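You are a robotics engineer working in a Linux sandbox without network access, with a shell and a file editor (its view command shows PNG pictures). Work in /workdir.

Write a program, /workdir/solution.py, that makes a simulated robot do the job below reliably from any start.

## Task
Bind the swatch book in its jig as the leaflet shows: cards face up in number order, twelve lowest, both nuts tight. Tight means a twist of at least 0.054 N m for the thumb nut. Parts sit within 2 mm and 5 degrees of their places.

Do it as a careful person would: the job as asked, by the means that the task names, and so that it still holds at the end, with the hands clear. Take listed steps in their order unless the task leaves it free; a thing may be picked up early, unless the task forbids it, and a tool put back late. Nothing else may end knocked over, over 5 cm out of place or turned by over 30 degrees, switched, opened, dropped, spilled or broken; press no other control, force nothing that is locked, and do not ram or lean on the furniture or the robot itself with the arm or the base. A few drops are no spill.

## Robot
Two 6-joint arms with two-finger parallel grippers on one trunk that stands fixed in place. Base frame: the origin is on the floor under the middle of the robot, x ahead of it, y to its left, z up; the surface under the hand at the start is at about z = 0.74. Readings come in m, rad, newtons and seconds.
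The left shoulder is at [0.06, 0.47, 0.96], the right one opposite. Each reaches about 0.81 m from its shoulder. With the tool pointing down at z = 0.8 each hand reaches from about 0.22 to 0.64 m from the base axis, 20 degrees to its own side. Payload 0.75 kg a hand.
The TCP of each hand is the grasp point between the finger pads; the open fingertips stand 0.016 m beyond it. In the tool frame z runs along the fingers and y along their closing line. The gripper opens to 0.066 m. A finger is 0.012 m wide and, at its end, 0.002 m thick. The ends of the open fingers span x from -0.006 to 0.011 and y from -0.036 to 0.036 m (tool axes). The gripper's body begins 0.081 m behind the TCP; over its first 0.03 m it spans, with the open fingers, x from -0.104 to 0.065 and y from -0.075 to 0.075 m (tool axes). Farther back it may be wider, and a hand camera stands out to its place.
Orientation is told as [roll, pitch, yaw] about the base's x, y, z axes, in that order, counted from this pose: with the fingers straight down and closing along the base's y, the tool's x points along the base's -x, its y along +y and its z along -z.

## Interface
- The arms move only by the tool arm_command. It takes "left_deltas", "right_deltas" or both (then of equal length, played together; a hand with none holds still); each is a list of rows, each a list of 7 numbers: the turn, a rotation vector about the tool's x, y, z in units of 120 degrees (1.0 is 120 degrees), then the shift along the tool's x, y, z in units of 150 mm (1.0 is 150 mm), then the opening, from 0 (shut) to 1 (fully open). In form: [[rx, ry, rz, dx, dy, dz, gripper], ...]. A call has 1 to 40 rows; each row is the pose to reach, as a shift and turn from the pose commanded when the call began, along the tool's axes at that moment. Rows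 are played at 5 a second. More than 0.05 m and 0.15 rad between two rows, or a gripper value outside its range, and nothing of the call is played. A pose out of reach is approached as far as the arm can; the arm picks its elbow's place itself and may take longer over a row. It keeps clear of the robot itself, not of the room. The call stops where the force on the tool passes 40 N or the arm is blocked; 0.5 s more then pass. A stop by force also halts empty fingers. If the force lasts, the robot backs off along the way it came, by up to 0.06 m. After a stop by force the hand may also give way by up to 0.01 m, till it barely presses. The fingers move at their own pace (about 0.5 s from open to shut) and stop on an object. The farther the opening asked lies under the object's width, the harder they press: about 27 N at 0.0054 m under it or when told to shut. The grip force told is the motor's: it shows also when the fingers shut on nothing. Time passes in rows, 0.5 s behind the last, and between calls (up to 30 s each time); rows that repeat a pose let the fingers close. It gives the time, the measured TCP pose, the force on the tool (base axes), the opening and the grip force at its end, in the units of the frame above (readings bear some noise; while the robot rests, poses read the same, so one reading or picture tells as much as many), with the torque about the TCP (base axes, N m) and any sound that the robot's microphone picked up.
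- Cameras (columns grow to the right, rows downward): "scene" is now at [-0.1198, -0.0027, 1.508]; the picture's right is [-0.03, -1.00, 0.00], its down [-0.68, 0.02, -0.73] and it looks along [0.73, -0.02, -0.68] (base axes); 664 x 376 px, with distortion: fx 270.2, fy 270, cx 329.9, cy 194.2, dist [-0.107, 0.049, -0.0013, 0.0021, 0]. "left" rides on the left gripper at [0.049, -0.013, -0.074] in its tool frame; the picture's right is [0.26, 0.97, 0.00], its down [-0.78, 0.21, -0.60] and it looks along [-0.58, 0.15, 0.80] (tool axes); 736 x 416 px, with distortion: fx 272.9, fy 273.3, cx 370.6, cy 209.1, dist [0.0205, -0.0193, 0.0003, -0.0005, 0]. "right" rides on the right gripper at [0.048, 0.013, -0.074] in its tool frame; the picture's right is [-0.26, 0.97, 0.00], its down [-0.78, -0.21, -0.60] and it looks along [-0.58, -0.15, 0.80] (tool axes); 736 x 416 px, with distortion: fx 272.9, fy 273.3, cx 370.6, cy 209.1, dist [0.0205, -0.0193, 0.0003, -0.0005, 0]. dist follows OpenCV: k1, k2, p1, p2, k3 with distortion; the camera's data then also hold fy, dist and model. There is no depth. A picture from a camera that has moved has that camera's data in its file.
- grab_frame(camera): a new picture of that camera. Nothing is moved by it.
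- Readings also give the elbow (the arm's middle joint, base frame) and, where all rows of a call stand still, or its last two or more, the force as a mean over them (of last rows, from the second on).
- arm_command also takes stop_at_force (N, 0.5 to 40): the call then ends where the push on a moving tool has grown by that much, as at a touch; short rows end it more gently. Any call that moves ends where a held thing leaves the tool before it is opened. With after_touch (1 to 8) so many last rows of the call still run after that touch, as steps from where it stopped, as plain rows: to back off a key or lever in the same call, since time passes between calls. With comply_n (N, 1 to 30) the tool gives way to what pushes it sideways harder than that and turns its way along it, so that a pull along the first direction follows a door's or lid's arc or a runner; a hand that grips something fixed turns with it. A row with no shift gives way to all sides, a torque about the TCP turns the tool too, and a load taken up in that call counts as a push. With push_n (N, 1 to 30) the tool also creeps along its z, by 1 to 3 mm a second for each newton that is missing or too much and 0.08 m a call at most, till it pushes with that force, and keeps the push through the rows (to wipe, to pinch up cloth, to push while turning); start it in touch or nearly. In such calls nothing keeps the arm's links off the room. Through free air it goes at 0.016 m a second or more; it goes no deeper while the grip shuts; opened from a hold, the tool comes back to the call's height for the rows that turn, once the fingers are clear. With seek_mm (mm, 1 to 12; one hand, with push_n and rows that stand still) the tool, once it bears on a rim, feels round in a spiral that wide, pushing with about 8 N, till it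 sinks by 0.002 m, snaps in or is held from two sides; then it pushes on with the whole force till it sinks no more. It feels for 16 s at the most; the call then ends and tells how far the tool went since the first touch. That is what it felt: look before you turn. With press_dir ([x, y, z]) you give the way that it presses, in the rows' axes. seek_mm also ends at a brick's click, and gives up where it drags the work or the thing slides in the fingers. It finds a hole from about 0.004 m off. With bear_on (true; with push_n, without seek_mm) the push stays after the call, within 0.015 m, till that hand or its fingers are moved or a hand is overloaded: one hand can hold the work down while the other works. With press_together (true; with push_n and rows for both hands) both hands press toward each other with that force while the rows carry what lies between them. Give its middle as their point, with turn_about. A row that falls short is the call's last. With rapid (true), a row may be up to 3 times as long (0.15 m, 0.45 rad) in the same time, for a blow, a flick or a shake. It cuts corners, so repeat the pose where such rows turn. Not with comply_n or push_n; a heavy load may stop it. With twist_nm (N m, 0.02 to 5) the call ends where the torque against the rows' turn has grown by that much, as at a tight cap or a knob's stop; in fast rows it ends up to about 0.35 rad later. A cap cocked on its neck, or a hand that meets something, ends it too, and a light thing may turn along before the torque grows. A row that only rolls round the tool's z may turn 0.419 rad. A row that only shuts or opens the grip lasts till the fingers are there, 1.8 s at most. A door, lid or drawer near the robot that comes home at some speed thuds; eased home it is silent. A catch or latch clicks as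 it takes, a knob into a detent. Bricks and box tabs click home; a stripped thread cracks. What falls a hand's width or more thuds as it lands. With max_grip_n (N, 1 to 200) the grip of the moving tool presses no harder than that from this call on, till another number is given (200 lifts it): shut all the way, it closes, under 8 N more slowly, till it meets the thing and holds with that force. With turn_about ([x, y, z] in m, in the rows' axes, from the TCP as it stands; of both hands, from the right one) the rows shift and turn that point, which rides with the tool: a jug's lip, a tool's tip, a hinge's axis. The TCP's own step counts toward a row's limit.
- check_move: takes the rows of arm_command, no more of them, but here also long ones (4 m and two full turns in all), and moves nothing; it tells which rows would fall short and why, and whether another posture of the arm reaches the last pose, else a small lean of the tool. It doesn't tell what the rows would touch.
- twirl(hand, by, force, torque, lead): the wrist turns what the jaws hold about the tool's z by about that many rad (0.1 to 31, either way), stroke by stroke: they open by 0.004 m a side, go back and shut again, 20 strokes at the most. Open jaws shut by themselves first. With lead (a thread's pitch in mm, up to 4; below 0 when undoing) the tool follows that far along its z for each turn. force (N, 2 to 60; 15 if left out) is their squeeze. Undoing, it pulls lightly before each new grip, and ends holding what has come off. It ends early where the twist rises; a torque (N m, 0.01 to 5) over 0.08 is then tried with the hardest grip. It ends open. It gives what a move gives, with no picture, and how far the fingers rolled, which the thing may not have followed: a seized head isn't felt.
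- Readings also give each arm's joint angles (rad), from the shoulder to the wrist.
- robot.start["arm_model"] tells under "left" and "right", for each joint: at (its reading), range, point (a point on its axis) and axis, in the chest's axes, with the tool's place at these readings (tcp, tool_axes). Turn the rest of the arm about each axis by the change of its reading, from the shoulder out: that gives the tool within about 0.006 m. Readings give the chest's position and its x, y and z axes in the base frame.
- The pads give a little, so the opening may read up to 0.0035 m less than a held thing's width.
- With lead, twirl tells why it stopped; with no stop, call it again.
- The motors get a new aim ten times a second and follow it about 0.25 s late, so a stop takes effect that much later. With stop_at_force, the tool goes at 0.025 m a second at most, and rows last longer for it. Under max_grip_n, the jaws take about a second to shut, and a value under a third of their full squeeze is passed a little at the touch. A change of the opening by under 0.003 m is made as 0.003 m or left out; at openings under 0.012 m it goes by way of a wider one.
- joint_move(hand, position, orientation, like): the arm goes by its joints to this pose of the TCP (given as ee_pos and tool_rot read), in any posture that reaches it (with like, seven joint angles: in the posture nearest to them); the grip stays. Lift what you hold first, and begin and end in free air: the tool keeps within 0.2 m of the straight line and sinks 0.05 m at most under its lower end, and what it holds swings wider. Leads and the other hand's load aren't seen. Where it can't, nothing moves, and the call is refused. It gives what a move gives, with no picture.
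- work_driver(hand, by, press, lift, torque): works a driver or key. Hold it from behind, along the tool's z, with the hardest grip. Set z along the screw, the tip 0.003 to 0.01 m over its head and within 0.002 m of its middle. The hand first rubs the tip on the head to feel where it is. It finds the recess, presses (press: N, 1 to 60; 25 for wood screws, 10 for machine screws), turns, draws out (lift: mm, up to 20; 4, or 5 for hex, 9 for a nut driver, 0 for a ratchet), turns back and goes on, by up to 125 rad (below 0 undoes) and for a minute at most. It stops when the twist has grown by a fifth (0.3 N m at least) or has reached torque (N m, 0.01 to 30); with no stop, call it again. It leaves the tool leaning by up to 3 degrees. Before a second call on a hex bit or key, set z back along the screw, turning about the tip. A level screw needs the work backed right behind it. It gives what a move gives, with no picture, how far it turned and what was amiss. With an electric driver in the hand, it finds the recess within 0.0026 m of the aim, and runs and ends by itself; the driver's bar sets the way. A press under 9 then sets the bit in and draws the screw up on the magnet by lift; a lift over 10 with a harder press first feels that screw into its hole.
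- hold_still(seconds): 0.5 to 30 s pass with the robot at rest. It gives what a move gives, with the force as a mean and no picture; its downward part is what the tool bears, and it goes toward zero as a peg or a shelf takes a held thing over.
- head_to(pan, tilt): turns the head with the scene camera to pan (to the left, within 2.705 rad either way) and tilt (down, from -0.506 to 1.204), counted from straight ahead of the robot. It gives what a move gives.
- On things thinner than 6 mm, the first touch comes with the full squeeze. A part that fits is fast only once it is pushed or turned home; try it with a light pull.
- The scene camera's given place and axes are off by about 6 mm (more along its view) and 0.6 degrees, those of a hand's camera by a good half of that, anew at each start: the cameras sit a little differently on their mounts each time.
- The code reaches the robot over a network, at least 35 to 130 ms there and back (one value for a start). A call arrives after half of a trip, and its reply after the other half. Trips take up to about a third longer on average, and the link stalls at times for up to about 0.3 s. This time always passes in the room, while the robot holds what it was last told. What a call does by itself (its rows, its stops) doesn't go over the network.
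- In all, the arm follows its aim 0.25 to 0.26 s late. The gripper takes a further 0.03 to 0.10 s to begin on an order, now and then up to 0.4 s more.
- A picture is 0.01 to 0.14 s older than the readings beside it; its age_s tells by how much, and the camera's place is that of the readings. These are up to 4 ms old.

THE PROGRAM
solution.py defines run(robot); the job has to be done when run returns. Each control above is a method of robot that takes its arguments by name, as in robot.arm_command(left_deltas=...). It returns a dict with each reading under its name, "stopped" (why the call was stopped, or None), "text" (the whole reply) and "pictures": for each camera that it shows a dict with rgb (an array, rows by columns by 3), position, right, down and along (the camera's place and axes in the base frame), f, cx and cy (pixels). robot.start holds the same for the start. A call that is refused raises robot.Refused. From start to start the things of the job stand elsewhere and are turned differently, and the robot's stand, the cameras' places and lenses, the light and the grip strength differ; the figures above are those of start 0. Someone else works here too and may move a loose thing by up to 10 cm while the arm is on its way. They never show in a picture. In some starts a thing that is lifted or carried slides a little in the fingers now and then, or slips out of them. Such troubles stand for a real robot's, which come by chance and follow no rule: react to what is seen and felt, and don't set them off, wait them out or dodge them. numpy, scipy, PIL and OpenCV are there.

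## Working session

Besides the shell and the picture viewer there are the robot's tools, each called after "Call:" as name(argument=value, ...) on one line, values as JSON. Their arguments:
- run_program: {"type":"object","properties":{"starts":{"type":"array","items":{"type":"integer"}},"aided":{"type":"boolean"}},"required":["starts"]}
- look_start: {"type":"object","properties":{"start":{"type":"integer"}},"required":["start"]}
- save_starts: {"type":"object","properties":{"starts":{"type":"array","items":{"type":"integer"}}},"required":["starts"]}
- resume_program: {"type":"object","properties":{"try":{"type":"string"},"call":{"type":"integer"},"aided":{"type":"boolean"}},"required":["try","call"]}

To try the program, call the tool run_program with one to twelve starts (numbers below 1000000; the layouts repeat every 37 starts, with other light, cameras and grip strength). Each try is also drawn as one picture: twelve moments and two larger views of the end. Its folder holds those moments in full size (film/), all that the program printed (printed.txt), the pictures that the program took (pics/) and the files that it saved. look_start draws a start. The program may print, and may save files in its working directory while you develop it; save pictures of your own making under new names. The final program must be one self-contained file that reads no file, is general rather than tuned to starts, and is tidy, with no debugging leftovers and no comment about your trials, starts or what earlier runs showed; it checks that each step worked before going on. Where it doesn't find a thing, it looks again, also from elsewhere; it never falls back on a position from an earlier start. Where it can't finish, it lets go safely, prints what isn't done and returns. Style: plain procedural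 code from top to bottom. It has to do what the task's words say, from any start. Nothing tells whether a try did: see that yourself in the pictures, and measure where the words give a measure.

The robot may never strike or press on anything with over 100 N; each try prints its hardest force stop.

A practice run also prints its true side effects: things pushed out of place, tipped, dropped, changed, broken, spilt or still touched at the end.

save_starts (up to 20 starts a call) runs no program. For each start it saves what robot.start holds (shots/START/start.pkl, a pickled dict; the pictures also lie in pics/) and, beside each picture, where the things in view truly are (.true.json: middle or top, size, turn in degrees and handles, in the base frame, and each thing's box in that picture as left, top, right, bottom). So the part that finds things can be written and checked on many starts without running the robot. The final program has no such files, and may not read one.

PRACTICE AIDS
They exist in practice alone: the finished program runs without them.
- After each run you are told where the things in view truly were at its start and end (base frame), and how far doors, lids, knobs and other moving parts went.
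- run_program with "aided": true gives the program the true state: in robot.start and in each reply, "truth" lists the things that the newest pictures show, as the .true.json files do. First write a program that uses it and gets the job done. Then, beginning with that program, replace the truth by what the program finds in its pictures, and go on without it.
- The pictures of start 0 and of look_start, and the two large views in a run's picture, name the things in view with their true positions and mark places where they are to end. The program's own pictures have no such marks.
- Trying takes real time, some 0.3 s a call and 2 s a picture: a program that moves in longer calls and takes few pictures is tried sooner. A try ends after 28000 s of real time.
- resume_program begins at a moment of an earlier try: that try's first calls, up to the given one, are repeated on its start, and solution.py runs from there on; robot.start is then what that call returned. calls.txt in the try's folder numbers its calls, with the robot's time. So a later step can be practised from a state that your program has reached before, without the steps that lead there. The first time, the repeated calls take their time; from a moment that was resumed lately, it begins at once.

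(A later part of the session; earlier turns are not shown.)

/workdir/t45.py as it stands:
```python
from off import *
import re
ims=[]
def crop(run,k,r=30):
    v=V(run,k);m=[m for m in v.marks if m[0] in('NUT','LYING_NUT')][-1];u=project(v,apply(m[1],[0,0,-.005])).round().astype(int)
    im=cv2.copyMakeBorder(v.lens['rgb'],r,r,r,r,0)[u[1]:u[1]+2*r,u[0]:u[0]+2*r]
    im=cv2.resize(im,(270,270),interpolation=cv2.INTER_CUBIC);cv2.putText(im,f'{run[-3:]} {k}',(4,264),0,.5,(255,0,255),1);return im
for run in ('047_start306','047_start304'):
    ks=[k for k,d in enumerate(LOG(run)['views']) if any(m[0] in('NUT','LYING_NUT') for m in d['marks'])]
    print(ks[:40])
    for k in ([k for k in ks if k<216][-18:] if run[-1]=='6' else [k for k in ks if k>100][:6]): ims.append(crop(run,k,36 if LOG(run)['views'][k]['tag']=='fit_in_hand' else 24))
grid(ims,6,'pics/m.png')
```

```bash
cd /workdir; grep -n -i "nut\|TROUBLE\|CHECKPOINT" runs/047_start306/log.txt | cut -c1-170 | awk 'NR>20' | head -120
```

```text
201:[578 846s r947 v128] CHECKPOINT card 1 real 947s
209:[597 877s r983 v132] TAKE first nut right cost0.0 lean0 at [-1.   0.  -7.5] w14 o28
210:[599 880s r986 v133] sight first nut True s0.88/0.83/1.00 LYING [ 347.07 -333.76   15.35] y-0.3 t0.0 d [-7.33  0.85  4.97]  
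211:[599 880s r986 v133] TAKE first nut right cost0.6 lean10 at [  0.     0.   -11.68] w14 o28
212:[601 883s r989 v134] sight first nut True s0.92/0.87/1.00 LYING [ 346.63 -333.75   15.37] y0.1 t0.0 d [-0.44  0.01  0.02]  
218:[619 906s r1014 v137] sight first nut False s0.65/0.77/1.00 LYING [ 379.77 -238.33   16.67] y-46.4 t0.0 d [0. 0. 0.]  
219:[619 906s r1014 v137] TROUBLE the first nut does not lie where it was put; trying again
220:[619 906s r1014 v137] CHECKPOINT upset real 1014s
223:[633 933s r1036 v142] close first nut 0.76 s0.87/0.87/1.00 [ 383.42 -240.38   15.99] y-0.0 t0.0 
224:[633 933s r1036 v142] TAKE first nut right cost0.0 lean0 at [-0.94 -0.34 -7.5 ] w14 o28
225:[636 939s r1040 v143] sight first nut True s0.88/0.88/1.00 [ 383.55 -240.41   15.93] y-0.0 t0.0 d [ 0.13 -0.03 -0.06]  
231:[651 955s r1059 v146] sight first nut True s0.88/0.88/0.85 [ 377.95 -325.46   15.84] y0.0 t0.0 d [-0.65  1.02 -0.16]  
259:[724 1051s r1271 v157] CHECKPOINT front cover real 1271s
286:[808 1158s r1497 v167] TROUBLE the spine bar does not go into its place; trying again
287:[808 1158s r1497 v167] CHECKPOINT upset real 1497s
314:[891 1286s r1755 v181] CHECKPOINT spine bar real 1755s
351:[966 1417s r2064 v192] CHECKPOINT squared real 2064s
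352:[966 1417s r2064 v192] TAKE first nut right cost1.5 lean20 at [-0.72  0.6  -6.23] w14 o28
353:[969 1424s r2069 v193] sight first nut False s0.55/0.52/1.00 LYING [ 311.77 -321.82   15.84] y-0.5 t0.0 d [0. 0. 0.]  
354:[969 1424s r2069 v193] TROUBLE the first nut is not where it was; trying again
355:[969 1424s r2069 v193] CHECKPOINT upset real 2069s
363:[987 1464s r2093 v200] close first nut 0.82 s0.92/0.92/1.00 [ 307.83 -321.5    14.62] y-0.0 t0.1 
364:[987 1464s r2093 v200] TAKE first nut right cost1.6 lean20 at [-0.72  0.6  -6.23] w14 o28
365:[990 1472s r2097 v201] sight first nut True s1.00/1.00/1.00 [ 308.05 -322.37   14.41] y-0.0 t0.1 d [ 0.22 -0.87 -0.2 ]  
371:[1014 1502s r2128 v204] sight first nut True s0.78/0.83/0.70 [436.13  34.4   79.41] y-0.0 t0.0 d [-8.07  4.85  0.91]  
372:[1014 1502s r2128 v204] TAKE first nut left cost1.7 lean0 at [-0.5   0.87 -7.5 ] w14 o28
373:[1017 1512s r2136 v205] sight first nut False s0.69/0.81/0.97 [436.13  34.4   79.41] y-0.0 t0.0 d [0. 0. 0.]  
374:[1017 1512s r2136 v205] TROUBLE the first nut is not where it was; trying again
375:[1017 1512s r2136 v205] CHECKPOINT upset real 2136s
383:[1031 1546s r2159 v212] close first nut 0.89 s0.89/0.89/1.00 [440.96  26.18  77.19] y-0.0 t0.1 
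384:[1031 1546s r2159 v212] TAKE first nut left cost2.7 lean0 at [ 0.17 -0.98 -7.5 ] w14 o28
385:[1033 1555s r2163 v213] sight first nut True s0.92/0.92/1.00 [440.42  26.21  77.06] y-0.0 t0.1 d [-0.54  0.03 -0.13]  
392:[1059 1582s r2222 v215] roll 0.8 twist 0.08 dz 0.3 nut [425.1   69.42  87.55] y-32.8 t0.3
400:[1074 1597s r2253 v219] roll 0.8 twist 0.09 dz 0.6 nut [425.8   67.74  89.  ] y-32.8 t0.4
408:[1091 1614s r2281 v223] roll 0.8 twist 0.05 dz 2.0 nut [426.09  68.29  90.12] y-32.4 t0.3
416:[1106 1629s r2306 v227] roll 0.8 twist 0.05 dz 0.1 nut [424.57  68.44  88.43] y-32.8 t0.2
424:[1121 1644s r2333 v231] roll 0.8 twist 0.08 dz 0.1 nut [425.45  69.57  87.51] y-32.8 t0.4
432:[1137 1660s r2358 v235] roll 0.8 twist 0.13 dz -0.6 nut [425.17  70.41  84.42] y-32.6 t0.2
440:[1159 1680s r2405 v239] roll 0.8 twist 0.08 dz 0.5 nut [424.33  70.67  88.14] y-33.1 t0.1
448:[1181 1701s r2444 v243] roll 0.8 twist 0.08 dz 0.2 nut [424.45  70.53  88.07] y-32.8 t0.5
457:[1205 1723s r2484 v247] roll 0.8 twist 0.06 dz -0.0 nut [423.41  66.61  88.28] y-33.2 t0.3
465:[1220 1738s r2512 v251] roll 0.8 twist 0.03 dz -0.1 nut [424.77  65.83  88.21] y-32.9 t0.3
473:[1236 1754s r2540 v255] roll 0.8 twist 0.06 dz 0.3 nut [427.14  65.56  88.27] y-32.8 t0.3
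481:[1252 1770s r2568 v259] roll 0.8 twist 0.06 dz 0.4 nut [425.64  69.08  88.82] y-32.9 t0.6
486:[1258 1774s r2573 v262] TROUBLE the first nut does not take on its post; trying again
487:[1258 1774s r2573 v262] CHECKPOINT upset real 2573s
496:[1278 1821s r2635 v269] close first nut 0.97 s0.97/0.97/1.00 [443.98  38.9   78.19] y-0.0 t0.0 
497:[1278 1821s r2636 v269] TAKE first nut left cost1.8 lean0 at [-0.5   0.87 -7.5 ] w14 o28
498:[1280 1826s r2639 v270] sight first nut True s0.87/0.87/1.00 [444.6   38.61  78.15] y-0.0 t0.0 d [ 0.61 -0.28 -0.04]  
510:[1295 1848s r2695 v275] TROUBLE the jig is not where it was; trying again
511:[1295 1848s r2695 v275] CHECKPOINT upset real 2695s
520:[1315 1894s r2737 v282] close first nut 0.95 s0.95/0.95/1.00 [446.35  45.28  77.98] y0.3 t0.0 
521:[1315 1894s r2737 v282] TAKE first nut left cost1.6 lean0 at [ 0.17  0.98 -7.5 ] w14 o28
522:[1317 1901s r2741 v283] sight first nut True s0.95/0.95/1.00 [446.69  45.01  78.04] y0.3 t0.0 d [ 0.33 -0.27  0.06]  
529:[1334 1929s r2821 v285] roll 0.8 twist 0.09 dz -0.1 nut [425.01  69.36  86.17] y166.9 t0.3
536:[1344 1937s r2847 v289] TROUBLE the first nut sits askew in the fingers; trying again
537:[1344 1937s r2847 v289] CHECKPOINT upset real 2847s
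546:[1366 1988s r2917 v296] close first nut 0.91 s0.91/0.91/1.00 [445.73  35.71  78.12] y-0.0 t0.0 
547:[1366 1988s r2918 v296] TAKE first nut left cost2.1 lean0 at [ 0.17  0.98 -7.5 ] w14 o28
548:[1368 1994s r2922 v297] sight first nut True s0.90/0.90/1.00 [446.5   35.4   78.08] y-0.0 t0.0 d [ 0.76 -0.31 -0.03]  
556:[1393 2028s r2990 v299] roll 0.8 twist 0.10 dz 1.2 nut [425.95  68.2   86.41] y167.2 t0.3
569:[1408 2040s r3011 v306] TROUBLE the jig is not where it was; trying again
570:[1408 2040s r3011 v306] CHECKPOINT upset real 3011s
579:[1429 2090s r3069 v313] close first nut 0.90 s0.90/0.90/1.00 [445.39  38.91  78.39] y0.1 t0.1 
580:[1429 2090s r3069 v313] TAKE first nut left cost1.9 lean0 at [-0.5   0.87 -7.5 ] w14 o28
581:[1431 2096s r3072 v314] sight first nut True s0.97/0.97/1.00 [446.04  38.66  78.4 ] y0.1 t0.1 d [ 0.65 -0.25  0.01]  
593:[1446 2116s r3132 v319] TROUBLE the jig is not where it was; trying again
594:[1446 2116s r3132 v319] CHECKPOINT upset real 3132s
603:[1466 2164s r3204 v326] close first nut 0.88 s0.88/0.88/1.00 [444.8   46.27  77.91] y-0.0 t0.0 
604:[1466 2164s r3204 v326] TAKE first nut left cost1.4 lean0 at [-0.17  0.98 -7.5 ] w14 o28
605:[1468 2171s r3209 v327] sight first nut True s0.91/0.91/1.00 [445.19  46.03  77.9 ] y-0.0 t0.0 d [ 0.38 -0.24 -0.02]  
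612:[1491 2202s r3275 v329] roll 0.8 twist 0.13 dz 0.3 nut [425.68  68.83  85.21] y147.2 t0.2
621:[1518 2227s r3323 v333] roll 0.8 twist 0.06 dz -0.0 nut [425.62  68.31  89.39] y147.3 t0.2
630:[1542 2250s r3368 v337] roll 0.8 twist 0.08 dz 1.9 nut [427.99  64.5   91.9 ] y146.7 t0.8
639:[1565 2272s r3413 v341] roll 0.8 twist 0.05 dz 0.5 nut [423.89  65.88  90.17] y146.9 t0.2
647:[1583 2289s r3445 v345] roll 0.8 twist 0.08 dz -0.1 nut [425.53  68.66  86.24] y147.2 t0.5
655:[1604 2309s r3482 v349] roll 0.8 twist 0.05 dz -0.1 nut [425.31  68.52  85.73] y147.7 t0.6
663:[1625 2329s r3515 v353] roll 0.8 twist 0.10 dz 0.0 nut [425.33  69.78  88.9 ] y147.6 t0.1
671:[1642 2346s r3548 v357] roll 0.8 twist 0.04 dz 0.5 nut [424.6   69.38  88.9 ] y147.2 t0.3
680:[1669 2371s r3590 v361] roll 0.8 twist 0.07 dz 0.0 nut [422.8   66.4   88.96] y147.1 t0.7
688:[1689 2390s r3628 v365] roll 0.8 twist 0.08 dz 1.1 nut [425.63  66.24  90.12] y147.2 t0.3
696:[1704 2404s r3664 v369] roll 0.8 twist 0.07 dz 0.5 nut [425.08  68.41  88.87] y147.3 t0.4
705:[1728 2428s r3702 v373] roll 0.8 twist 0.09 dz 0.1 nut [427.54  67.62  89.42] y147.1 t1.2
710:[1736 2434s r3713 v376] TROUBLE the first nut does not take on its post; trying again
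711:[1736 2434s r3713 v376] CHECKPOINT upset real 3713s
720:[1757 2480s r3769 v383] close first nut 0.92 s0.92/0.92/1.00 [439.59  35.1   79.42] y-0.1 t0.5 
721:[1757 2480s r3769 v383] TAKE first nut left cost2.0 lean0 at [-0.5   0.87 -7.5 ] w14 o28
722:[1759 2485s r3772 v384] sight first nut True s0.89/0.89/1.00 [439.72  34.89  79.34] y-0.1 t0.5 d [ 0.12 -0.22 -0.07]  
736:    persist(job,part,fit_part,part);checkpoint(job,part.name)
741:    start_nut(job, grasp.arm)
743:  File "/workdir/book.py", line 1851, in start_nut
747:    raise Trouble("the jig is not where it was")
748:book.Trouble: the jig is not where it was
```

```bash
cd /workdir; python t45.py; cat src/b_arm.py
```

```text
[34, 36, 41, 43, 133, 134, 135, 136, 137, 142, 143, 144, 145, 146, 193, 200, 201, 202, 203, 204, 205, 212, 213, 214, 215, 216, 217, 218, 219, 220, 221, 222, 223, 224, 225, 226, 227, 228, 229, 230]
[34, 42, 60, 61, 62, 63, 177, 178, 179, 180, 181, 182, 183, 184, 185, 186, 187, 188, 189, 192, 193, 194, 195, 196, 197, 198, 199, 200, 201, 202, 203, 204, 205, 206, 207, 208]
# ---------------------------------------------------------------- the arms

JOINTS = [0, 1, 3, 4, 5, 6]                     # the third of the seven readings is no joint
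FINGERS_DOWN = np.diag([1.0, -1.0, -1.0])       # tool axes at yaw 0
WRIST = 0.2                                     # from the wrist's centre to the TCP
REACH = 0.592                                   # from the shoulder to the wrist's centre, elbow still bent
STRAIGHT_ARM = 0.604
FULL_OPENING = 0.066
TIP = np.array([3.5, 0.0, 15.5]) * MM           # middle between the fingertips, tool frame
NUT_AXIS = np.array([2.5, 0.0, 15.5]) * MM      # where the axis of a held nut passes between them
FREE_AIR = TABLE + 0.1                          # over the posts and nuts of the book in its jig


def read_pose(reply, side):
    R = Rotation.from_euler("xyz", reply[side + "_tool_rot"]).as_matrix() @ np.diag([-1.0, 1.0, -1.0])
    return pose(reply[side + "_ee_pos"], R)


def camera_pose(picture):
    axes = np.stack([picture["right"], picture["down"], picture["along"]], 1)
    return pose(picture["position"], Rotation.from_matrix(axes).as_matrix())


def make_arm(robot, side):
    start = robot.start
    model, chest = start["arm_model"][side], np.array(start["chest position"])
    arm = Record(robot=robot, side=side, home=np.array(model["at"])[JOINTS],
                 limits=np.array(model["range"])[JOINTS], points=np.array(model["point"])[JOINTS] + chest,
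                 axes=unit(np.array(model["axis"])[JOINTS]),
                 tool=pose(model["tcp"] + chest, Rotation.from_matrix(np.array(model["tool_axes"]).T).as_matrix()),
                 aim=read_pose(start, side), grip=FULL_OPENING, held=None, in_hand=None, adrift=False, shortfalls=[])
    arm.shoulder = arm.points[1]
    arm.nominal_mount = inv(arm.aim) @ camera_pose(start["pictures"][side])
    set_errors(arm, np.zeros(18))
    # A joint rests at its aim minus bias, and short of that by slack; both are learnt on the way.
    arm.bias, arm.slack = np.array([[0, -0.4, 0.3, 0, -0.2, 0], [0.3, 0.7, 0.55, 0.2, 0.25, 0.3]]) * DEG
    arm.rest = arm.bias.copy()
    take_reading(arm, start)
    return arm


def set_errors(arm, errors):
    """Take on 18 corrections: of the arm's footing, of its joints' zeros and of its camera's mount."""
    arm.footing = nudged(pose(arm.shoulder), errors[:6]) @ pose(-arm.shoulder)
    arm.errors, arm.zeros = errors, errors[6:12]
    arm.mount = nudged(arm.nominal_mount, errors[12:])


def forward(arm, q):
    """The tool's pose at joint angles q, and the Jacobian there."""
    T, axes, points = np.eye(4), np.empty((6, 3)), np.empty((6, 3))
    for k in range(6):
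        axes[k], points[k] = T[:3, :3] @ arm.axes[k], T[:3, :3] @ arm.points[k] + T[:3, 3]
        R = turn(arm.axes[k] * (q[k] - arm.home[k]))
        T = T @ pose(arm.points[k] - R @ arm.points[k], R)
    T = T @ arm.tool
    return T, np.vstack([np.cross(axes, T[:3, 3] - points).T, axes.T])


def inverse(arm, T, q, zeros=0.0):
    """The joint angles near q that give pose T, or come closest to it."""
    for _ in range(25):
        now, J = forward(arm, q + zeros)
        miss = difference(T, now)
        if np.abs(miss).max() < 1e-5:
            break
        step = np.linalg.solve(J.T @ J + 1e-6 * np.eye(6), J.T @ miss)
        q = np.clip(q + step / max(1.0, np.abs(step).max() / 0.4), *arm.limits.T + [[0.012], [-0.012]])
    return q


def true_pose(arm, q):
    return arm.footing @ forward(arm, q + arm.zeros)[0]


def joints_for(arm, T, q):
    """The joint angles near q that truly put the hand at T, or as close to it as the straight arm gets."""
    T = inv(arm.footing) @ T
    away = wrist_centre(T) - arm.shoulder
    return inverse(arm, shifted(T, *unit(away) * min(0.0, STRAIGHT_ARM - norm(away))), q, arm.zeros)


def take_reading(arm, reply):
    arm.q = inverse(arm, read_pose(reply, arm.side), np.array(reply[arm.side + "_joint angles"])[JOINTS])
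    arm.T = true_pose(arm, arm.q)
    arm.opening = reply[arm.side + "_opening"]
    arm.reply = reply


def wrist_centre(T):
    return T[:3, 3] - WRIST * T[:3, 2]


def stretch(arm, T):
    return norm(wrist_centre(T) - arm.shoulder)


def hand_pose(tips, yaw, lean=(0, 0, 0)):
    """The pose with the fingertips at a point, the camera on the side of yaw, then leant by a turn vector."""
    R = turn(lean) @ turn(UP * yaw) @ FINGERS_DOWN
    return pose(np.asarray(tips) - R @ TIP, R)


def roll_and_lean(arm, T):
    """A hand pose as the wrist's roll away from its middle position, and the lean."""
    lean = turn_onto(-UP, T[:3, 2])
    return wrap(yaw_of(turn(-lean) @ T[:3, :3]) - facing_yaw(arm, wrist_centre(T))), lean


def facing_yaw(arm, point):
    """The yaw at which the hand has its camera toward its shoulder."""
    return np.arctan2(*(arm.shoulder - point)[1::-1])


def too_near(T):
    """Would the gripper meet the robot's body?"""
    x, _, z = apply(T, [(0, 0, -0.09), (-0.104, 0, -0.16)]).T
    return np.any((x < (0.25, 0.175)) & (z < TABLE + 0.23))


def leant_into_reach(arm, T, pivot):
    """T leant about a point as far as it takes to reach it."""
    axis = np.array([0, 1.0, 0]) if too_near(T) else unit(np.cross(pivot - arm.shoulder, UP))
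    for angle in np.arange(0, 56, 2) * DEG:
        leant = pose(pivot, turn(axis * angle)) @ pose(-pivot) @ T
        if stretch(arm, leant) <= REACH - 0.02 and not too_near(leant):
            break
    return leant


def way_between(arm, A, B, step):
    """Poses on a straight way from A to B.  The hand rolls the way round that its wrist allows."""
    (roll_a, lean_a), (roll_b, lean_b) = roll_and_lean(arm, A), roll_and_lean(arm, B)
    yaw_a, yaw_b = (yaw_of(turn(-lean) @ T[:3, :3]) for lean, T in ((lean_a, A), (lean_b, B)))
    swing = roll_b - roll_a + wrap(yaw_b - yaw_a - roll_b + roll_a)
    tips_a, tips_b = apply(A, TIP), apply(B, TIP)
    count = int(max(norm(tips_b - tips_a) / step, np.hypot(swing, norm(lean_b - lean_a)) / 0.09)) + 1
    return [hand_pose(tips_a + t * (tips_b - tips_a), yaw_a + t * swing, lean_a + t * (lean_b - lean_a))
            for t in np.arange(1, count + 1) / count]


def lose_aim(arm):
    """Estimate the commanded pose after the robot has changed it."""
    arm.aim, arm.adrift = forward(arm, arm.q + arm.bias)[0], True


def renew_aim(arm):
    """In free air, command the aim outright, so that it is known exactly again."""
    angles = Rotation.from_matrix(arm.aim[:3, :3] @ np.diag([-1.0, 1.0, -1.0])).as_euler("xyz")
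    with contextlib.suppress(arm.robot.Refused):
        take_reading(arm, arm.robot.joint_move(hand=arm.side, position=arm.aim[:3, 3].tolist(), orientation=angles.tolist(),
                                               like=np.insert(arm.q, 2, 0.0).tolist()))
        arm.adrift = False


def command(arm, aims, **options):
    """Command the aims, one to a row, and tell if all of them were in reach."""
    for first in range(0, len(aims), 40):
        part = aims[first:first + 40]
        steps = [inv(arm.aim) @ aim for aim in part]
        rows = [[*map(float, np.r_[turn_vector(S[:3, :3]) / (120 * DEG), S[:3, 3] / 0.15]), arm.grip / FULL_OPENING]
                for S in steps]
        try:
            reply = arm.robot.arm_command(**{arm.side + "_deltas": rows}, **options)
        except arm.robot.Refused as refusal:
            raise Trouble(f"the {arm.side} arm refuses a move: {refusal}") from None
        take_reading(arm, reply)
        arm.aim = part[-1]
        if reply["stopped"] or "out of reach" in reply["text"]:
            lose_aim(arm)
            if reply["stopped"]:
                raise Trouble(reply["stopped"].split(";")[0])
            return False
    return True


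def play(arm, way):
    """Command a way of joint angles, with rows put between those that are too far apart."""
    aims = [arm.aim]
    for q in way:
        last, step = aims[-1], difference(forward(arm, q)[0], aims[-1])
        count = int(max(norm(step[:3]) / 0.045, norm(step[3:]) / 0.14)) + 1
        aims += [nudged(last, step * k / count) for k in range(1, count + 1)]
    return command(arm, aims[1:])


def joint_way(arm, goals, step):
    """Joint angles along straight ways through the goals."""
    way, T = [arm.q], arm.T
    for goal in goals:
        for waypoint in way_between(arm, T, goal, step):
            way.append(joints_for(arm, waypoint, way[-1]))
        T = goal
    return way[1:]


def move(arm, *goals, step=0.03):
    """Go briskly through the goals, as far as they are in reach.  The hand ends some millimetres off."""
    play(arm, [q + arm.bias for q in joint_way(arm, goals, step)])


def creep(arm, goal, step=2.5 * MM, free=True):
    """Go slowly to a goal, leading each joint by what friction holds it back.  Moves in free air teach that lead."""
    way = joint_way(arm, [goal], step)
    sense = np.tanh((way[-1] - arm.q) / (0.07 * DEG))
    if not play(arm, [q + arm.bias + arm.slack * sense for q in way]):
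        arm.shortfalls.append(wrist_centre(goal))
        raise Trouble(f"the {arm.side} arm falls short")
    if free:
        lag = np.clip(way[-1] - arm.q, -0.6 * DEG, 0.6 * DEG)
        arm.bias = np.clip(arm.bias + 0.28 * lag, -1.5 * DEG, 1.5 * DEG)
        arm.slack = np.clip(arm.slack + 0.22 * lag * sense, 0.1 * DEG, 1.3 * DEG)


def off_by(goal, T, points=TIP, weights=1.0):
    """How far points of something at T are from where the goal has them."""
    return norm((apply(goal, points) - apply(T, points)) * weights, axis=-1).max()


def settle(arm, goal, tolerance=1.5 * MM, points=TIP, tries=6):
    """Creep until the readings have the hand at the goal.  The height counts for less, and late tries may be less exact."""
    for count in range(tries + 8):
        creep(arm, goal)
        if off_by(goal, arm.T, points, (1, 1, 0.4)) < tolerance * (1 + 0.12 * max(0, count + 3 - tries)):
            return


def lower(arm, goal, step=2.5 * MM):
    """Creep down to a goal at which the hand may touch something, and press a little if it falls short."""
    creep(arm, goal, step, free=False)
    short = arm.T[2, 3] - goal[2, 3]
    if short > 0.7 * MM:
        creep(arm, shifted(goal, z=-min(short, 2.5 * MM)), free=False)


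def set_grip(arm, opening, force=200):
    arm.grip = float(np.clip(opening, 0, FULL_OPENING))
    command(arm, [arm.aim], max_grip_n=force)


def wrist_roll(arm):
    """How far the last joint has rolled the hand about its own z."""
    return arm.q[5] * np.sign(arm.axes[5] @ arm.tool[:3, 2])


def roll(arm, angle, about=NUT_AXIS):
    """Roll the hand along its own z about a point, and give the twist that the wrist then holds."""
    count = int(abs(angle) / 0.41) + 1
    command(arm, [arm.aim @ pose(about, turn(UP * angle * k / count)) @ pose(-about) for k in range(1, count + 1)])
    return -np.dot(arm.reply[arm.side + "_ft_torque"], arm.T[:3, 2])


def relax(arm, lead=(0, 0, 0)):
    """Command the aim at which a roll leaves the hand where it is, or that aim shifted by a lead."""
    play(arm, [joints_for(arm, shifted(arm.T, *lead), arm.q) + arm.rest])


def roll_to(arm, angle, weight):
    """Roll the empty hand to an angle.  That shakes the other joints loose from their friction: note where they rest."""
    relax(arm)
    roll(arm, angle - wrist_roll(arm))
    arm.rest += weight * (inverse(arm, arm.aim, arm.q) - arm.q - arm.rest)


def over(hand, height):
    """A hand pose raised in the plane between its fingers."""
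    return shifted(hand, *height * unit(UP - hand[2, 1] * hand[:3, 1]))


def aloft(T):
    """T raised until the fingertips pass over everything."""
    return shifted(T, z=max(0.0, FREE_AIR - apply(T, TIP)[2]))


def choose_opening(arm, opening):
    """Set the opening for the next moves, once the fingers are clear of whatever is still between them."""
    if abs(opening - arm.grip) > 1 * MM and apply(arm.T, TIP)[2] < FREE_AIR - 5 * MM:
        move(arm, aloft(arm.T))
    arm.grip = opening


def park(arm):
    """Draw the hand up and out of the way of the other arm."""
    rest = hand_pose((0.3, arm.shoulder[1], 0.95), np.pi)
    if norm(rest[:3, 3] - arm.T[:3, 3]) > 0.03:
        move(arm, aloft(arm.T), rest, step=0.04)


def travel(job, arm, goal):
    """Bring a hand to a pose, with the other arm parked.  An empty hand goes high; a load goes no higher than it must."""
    for other in job.arms:
        if other is not arm:
            park(other)
    if arm.adrift and not arm.held:
        move(arm, aloft(arm.T))
        renew_aim(arm)
    if arm.held:
        way = [arm.T] + way_between(arm, arm.T, goal, 0.03)
        levels = np.array([T[2, 3] + headroom(job, arm, T, 25 * MM) + 20 * MM for T in way])
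        move(arm, *[shifted(T, z=max(0.0, levels[max(k - 1, 0):k + 2].max() - T[2, 3])) for k, T in enumerate(way)], goal,
             step=0.04)
    else:
        move(arm, aloft(arm.T), aloft(goal), goal)
```

View /workdir/pics/m.png

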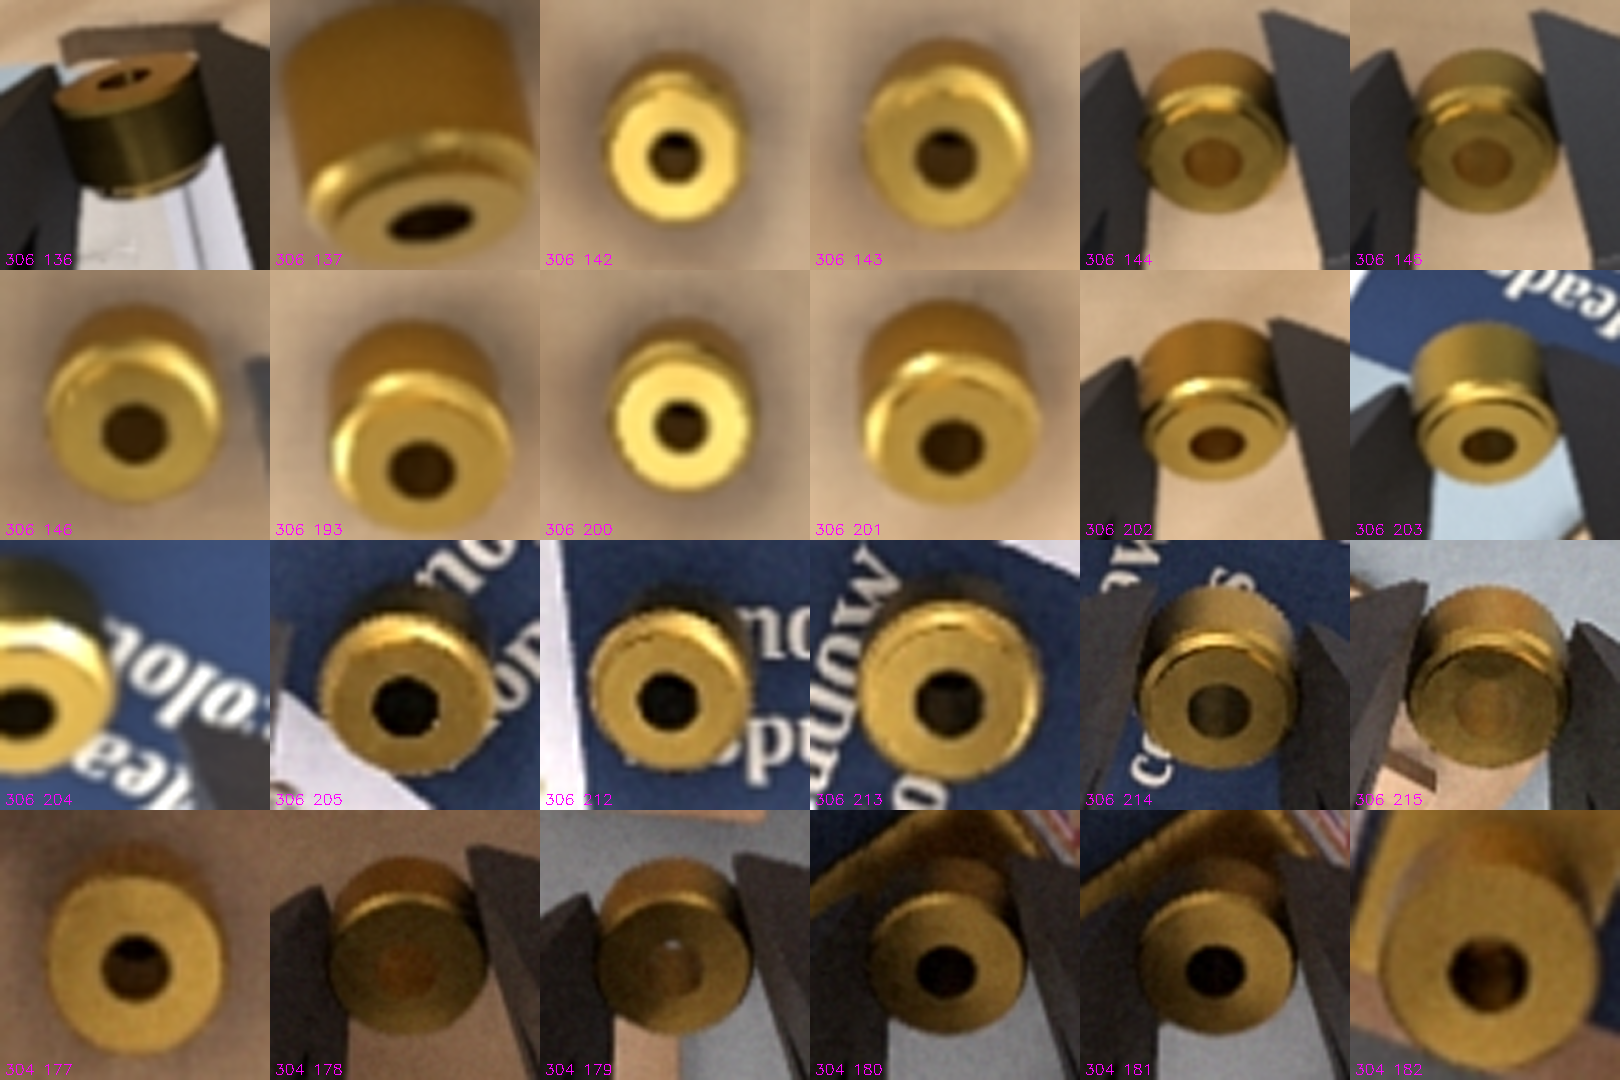

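```bash
cd /workdir; cat ghost.py; head -c 600 g303.out; cat ed.py; cat src/a_head.py; head -c 700 runs/047_start306/calls.txt; ls runs/047_start306 runs/044_start301
```

```text
# ghost.py RUN [stop-after-picture-number[:text] ...]: replay a standalone run's pictures through its program, with dev logging
import sys,os,glob,json,pickle,importlib.util
RUN=sys.argv[1];D=f'/workdir/runs/{RUN}'
sp=importlib.util.spec_from_file_location('book',D+'/solution.py');m=importlib.util.module_from_spec(sp);sys.modules['book']=m;sp.loader.exec_module(m)
sys.path.insert(0,'/workdir');os.chdir(D)
if os.path.exists('log.txt'): os.remove('log.txt')
from dev import *
import dev
F=sorted((int(os.path.basename(f).split('_')[0]),f) for f in glob.glob('pics/*.png') if not os.path.basename(f).startswith('000'))
G=[l.split() for l in open('calls.txt') if 'grab_frame' in l];assert len(G)==len(F),(len(G),len(F))
STOPS={int(a.split(':')[0]):a.split(':')[1] for a in sys.argv[2:]}
start=pickle.load(open(f'/workdir/shots/{RUN.split("start")[1]}/start.pkl','rb'))
class End(Exception): pass
class Ghost:
    Refused=KeyError
    def __init__(s): s.start=start;s.k=0;s.width={};s.T={};s.open={}
    def reply(s,arm,T):
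        q=inverse(arm,T,arm.q)
        return {'t':NOW[0],'stopped':None,'text':'',arm.side+'_ee_pos':T[:3,3],arm.side+'_tool_rot':Rotation.from_matrix(T[:3,:3]@np.diag([-1.,1,-1])).as_euler('xyz'),
            arm.side+'_joint angles':np.insert(q,2,0),arm.side+'_opening':s.open.get(arm.side,.066),arm.side+'_gripper_force':0,arm.side+'_ft_torque':np.zeros(3)}
    def joint_move(s,hand,**k): arm=A[hand];return s.reply(arm,arm.aim)
    def grab_frame(s,camera): return dict(pictures={camera:s.pic})
R=Ghost();job=make_job(R);A={a.side:a for a in job.arms}
def command(arm,aims,**k):
    R.open[arm.side]=arm.grip if arm.grip>0 else max(0,R.width.get(arm.side,0)-1.2e-3)
    for aim in aims[2::3]: arm.q=inverse(arm,aim,arm.q)
    take_reading(arm,R.reply(arm,aims[-1]));arm.aim=aims[-1];return True
book.command=command
for a in job.arms: a.bias*=0;a.rest*=0;a.slack*=0
def creep(arm,goal,step=0,free=True): play(arm,joint_way(arm,[goal],.03))
book.creep=creep
@hook('reach_for')
def _(old,job,thing,g): R.width[g.arm.side]=getattr(g,'width',0);old(job,thing,g)
@hook('grip_nut')
def _(old,job,arm,*a): R.width[arm.side]=.0155;old(job,arm,*a)
def peek(k):
    n,f=F[k];side=f.split('_')[-1][:-4];p=json.load(open(f[:-3]+'json'));return n,f,side,p,camera_pose(p)@inv(A[side].nominal_mount)
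@hook('turn_nut')
def _(old,arm,nut,seated,tw):
    old(arm,nut,seated,tw)
    def more(k):
        if k>=len(F): return False
        n,f,side,p,T=peek(k);return side==arm.side and norm(T[:3,3]-forward(arm,arm.q)[0][:3,3])<.015 and abs(int(G[k][0])-int(G[k-1][0]))>4
    return not(more(R.k) and more(R.k+1))
@hook('hand_view')
def _(old,arm):
    if R.k>=len(F): raise End
    n,f,side,p,T=peek(R.k);CALLS[0]=int(G[R.k][0]);NOW[0]=float(G[R.k][1])
    d=norm(T[:3,3]-forward(arm,arm.q)[0][:3,3])
    if side!=arm.side or d>.03: log('DIVERGES',n,side,arm.side,f'{d*1e3:.0f}mm')
    if side!=arm.side: raise End
    R.k+=1;R.pic=dict(p,rgb=cv2.imread(f)[...,::-1].copy());take_reading(arm,R.reply(arm,T));arm.aim=T
    v=old(arm);VIEWS[-1]['tag']=f'{n} '+inspect.stack()[2].function;R.last=n;return v
@hook('travel')
def _(old,job,arm,goal):
    if getattr(R,'last',0) in STOPS:
        what=STOPS.pop(R.last)
        if what=='drop': R.width[arm.side]=0
        raise Trouble('injected '+what)
    old(job,arm,goal)
@hook('fit_part')
def _(old,job,part): old(job,part);checkpoint(job,part.name)
book.make_job=lambda r:job
try: book.run(R)
except End: log('END')
except Exception: failed()
checkpoint(job,'end');save()
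def sub(f,a,b,n=1):
    f=f if '.' in f else next(__import__('glob').iglob(f'/workdir/src/{f}_*.py'))
    s=open(f).read();assert a in s,(f,a[:70]);open(f,'w').write(s.replace(a,b) if n==0 else s.replace(a,b,n))
"""Bind the swatch book in its jig: back cover, cards 12 to 1, front cover, spine bar, two thumb nuts.

Lengths are in metres and poses are 4 x 4 matrices in the base frame.  A flat part's frame lies in the
middle of its upper face, with x toward the spine and z up.
"""
import contextlib
import itertools
from types import SimpleNamespace

import cv2
import numpy as np
from scipy.linalg import block_diag
from scipy.optimize import least_squares, linear_sum_assignment
from scipy.spatial.transform import Rotation

MM = 0.001
DEG = np.pi / 180
UP = np.array([0.0, 0.0, 1.0])
TABLE = 0.74


class Record(SimpleNamespace):
    """Named values; two records are equal only if they are the same."""
    __eq__, __ne__, __hash__ = object.__eq__, object.__ne__, object.__hash__


class Trouble(Exception):
    """A step cannot be finished."""


class Lost(Trouble):
    """A thing is nowhere on the table."""


class Moved(Trouble):
    """A thing was found, but not quite where the plan has it."""


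MISHAPS = (Trouble, ValueError)                 # a degenerate fit or plan raises the latter


# ---------------------------------------------------------------- geometry

inv = np.linalg.inv
norm = np.linalg.norm


def turn(vector):
    return cv2.Rodrigues(np.asarray(vector, float))[0]


def turn_vector(R):
    return Rotation.from_matrix(R).as_rotvec()


def pose(place=(0, 0, 0), R=np.eye(3)):
    T = np.eye(4)
    T[:3, :3], T[:3, 3] = R, place
    return T


def level_pose(x, y, z, yaw):
    return pose((x, y, z), turn(UP * yaw))


def shifted(T, x=0.0, y=0.0, z=0.0):
    """T moved along the base's axes."""
    return pose(T[:3, 3] + (x, y, z), T[:3, :3])


def nudged(T, step):
    """T moved by step[:3] and turned about its own origin by step[3:], both in the base's axes."""
    return pose(T[:3, 3] + step[:3], turn(step[3:6]) @ T[:3, :3])


def difference(A, B):
    """The step that nudges B into A."""
    return np.r_[A[:3, 3] - B[:3, 3], turn_vector(A[:3, :3] @ B[:3, :3].T)]


def apply(T, points):
    return np.asarray(points, float) @ T[:3, :3].T + T[:3, 3]


def unit(v):
    return v / np.maximum(norm(v, axis=-1, keepdims=True), 1e-12)


def wrap(angle):
    return (angle + np.pi) % (2 * np.pi) - np.pi


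def yaw_of(T):
    return np.arctan2(T[1, 0], T[0, 0])


def tilt_of(T):
    return np.arccos(np.clip(abs(T[2, 2]), 0, 1))


def turn_onto(a, b):
    """The shortest turn that takes direction a to direction b, as a vector."""
    axis = np.cross(a, b)
    return unit(axis) * np.arctan2(norm(axis), a @ b)


1 2.6 s arm_command
2 3.3 s arm_command
3 3.4 s grab_frame
4 7.3 s arm_command
5 8.1 s arm_command
6 8.1 s grab_frame
7 11.4 s arm_command
8 11.5 s grab_frame
9 13.5 s arm_command
10 13.6 s grab_frame
11 16.3 s arm_command
12 16.3 s grab_frame
13 21.1 s arm_command
14 21.1 s grab_frame
15 23.1 s arm_command
16 23.1 s grab_frame
17 25.6 s arm_command
18 25.7 s grab_frame
19 28.9 s arm_command
20 29.0 s grab_frame
21 32.3 s arm_command
22 32.4 s grab_frame
23 35.8 s arm_command
24 35.9 s grab_frame
25 38.8 s arm_command
26 38.8 s grab_frame
27 43.5 s arm_command
28 43.5 s grab_frame
29 46.2 s arm_command
30 46.3 s grab_frame
31 51.1 s arm_command
32 52.9 s arm_command
33 53.0 s grab_frame
34 5runs/044_start301:
calls.txt
film
film.png
log.pkl
log.txt
pics
printed.txt
solution.py

runs/047_start306:
calls.txt
film
film.png
log.pkl
log.txt
pics
printed.txt
solution.py
```

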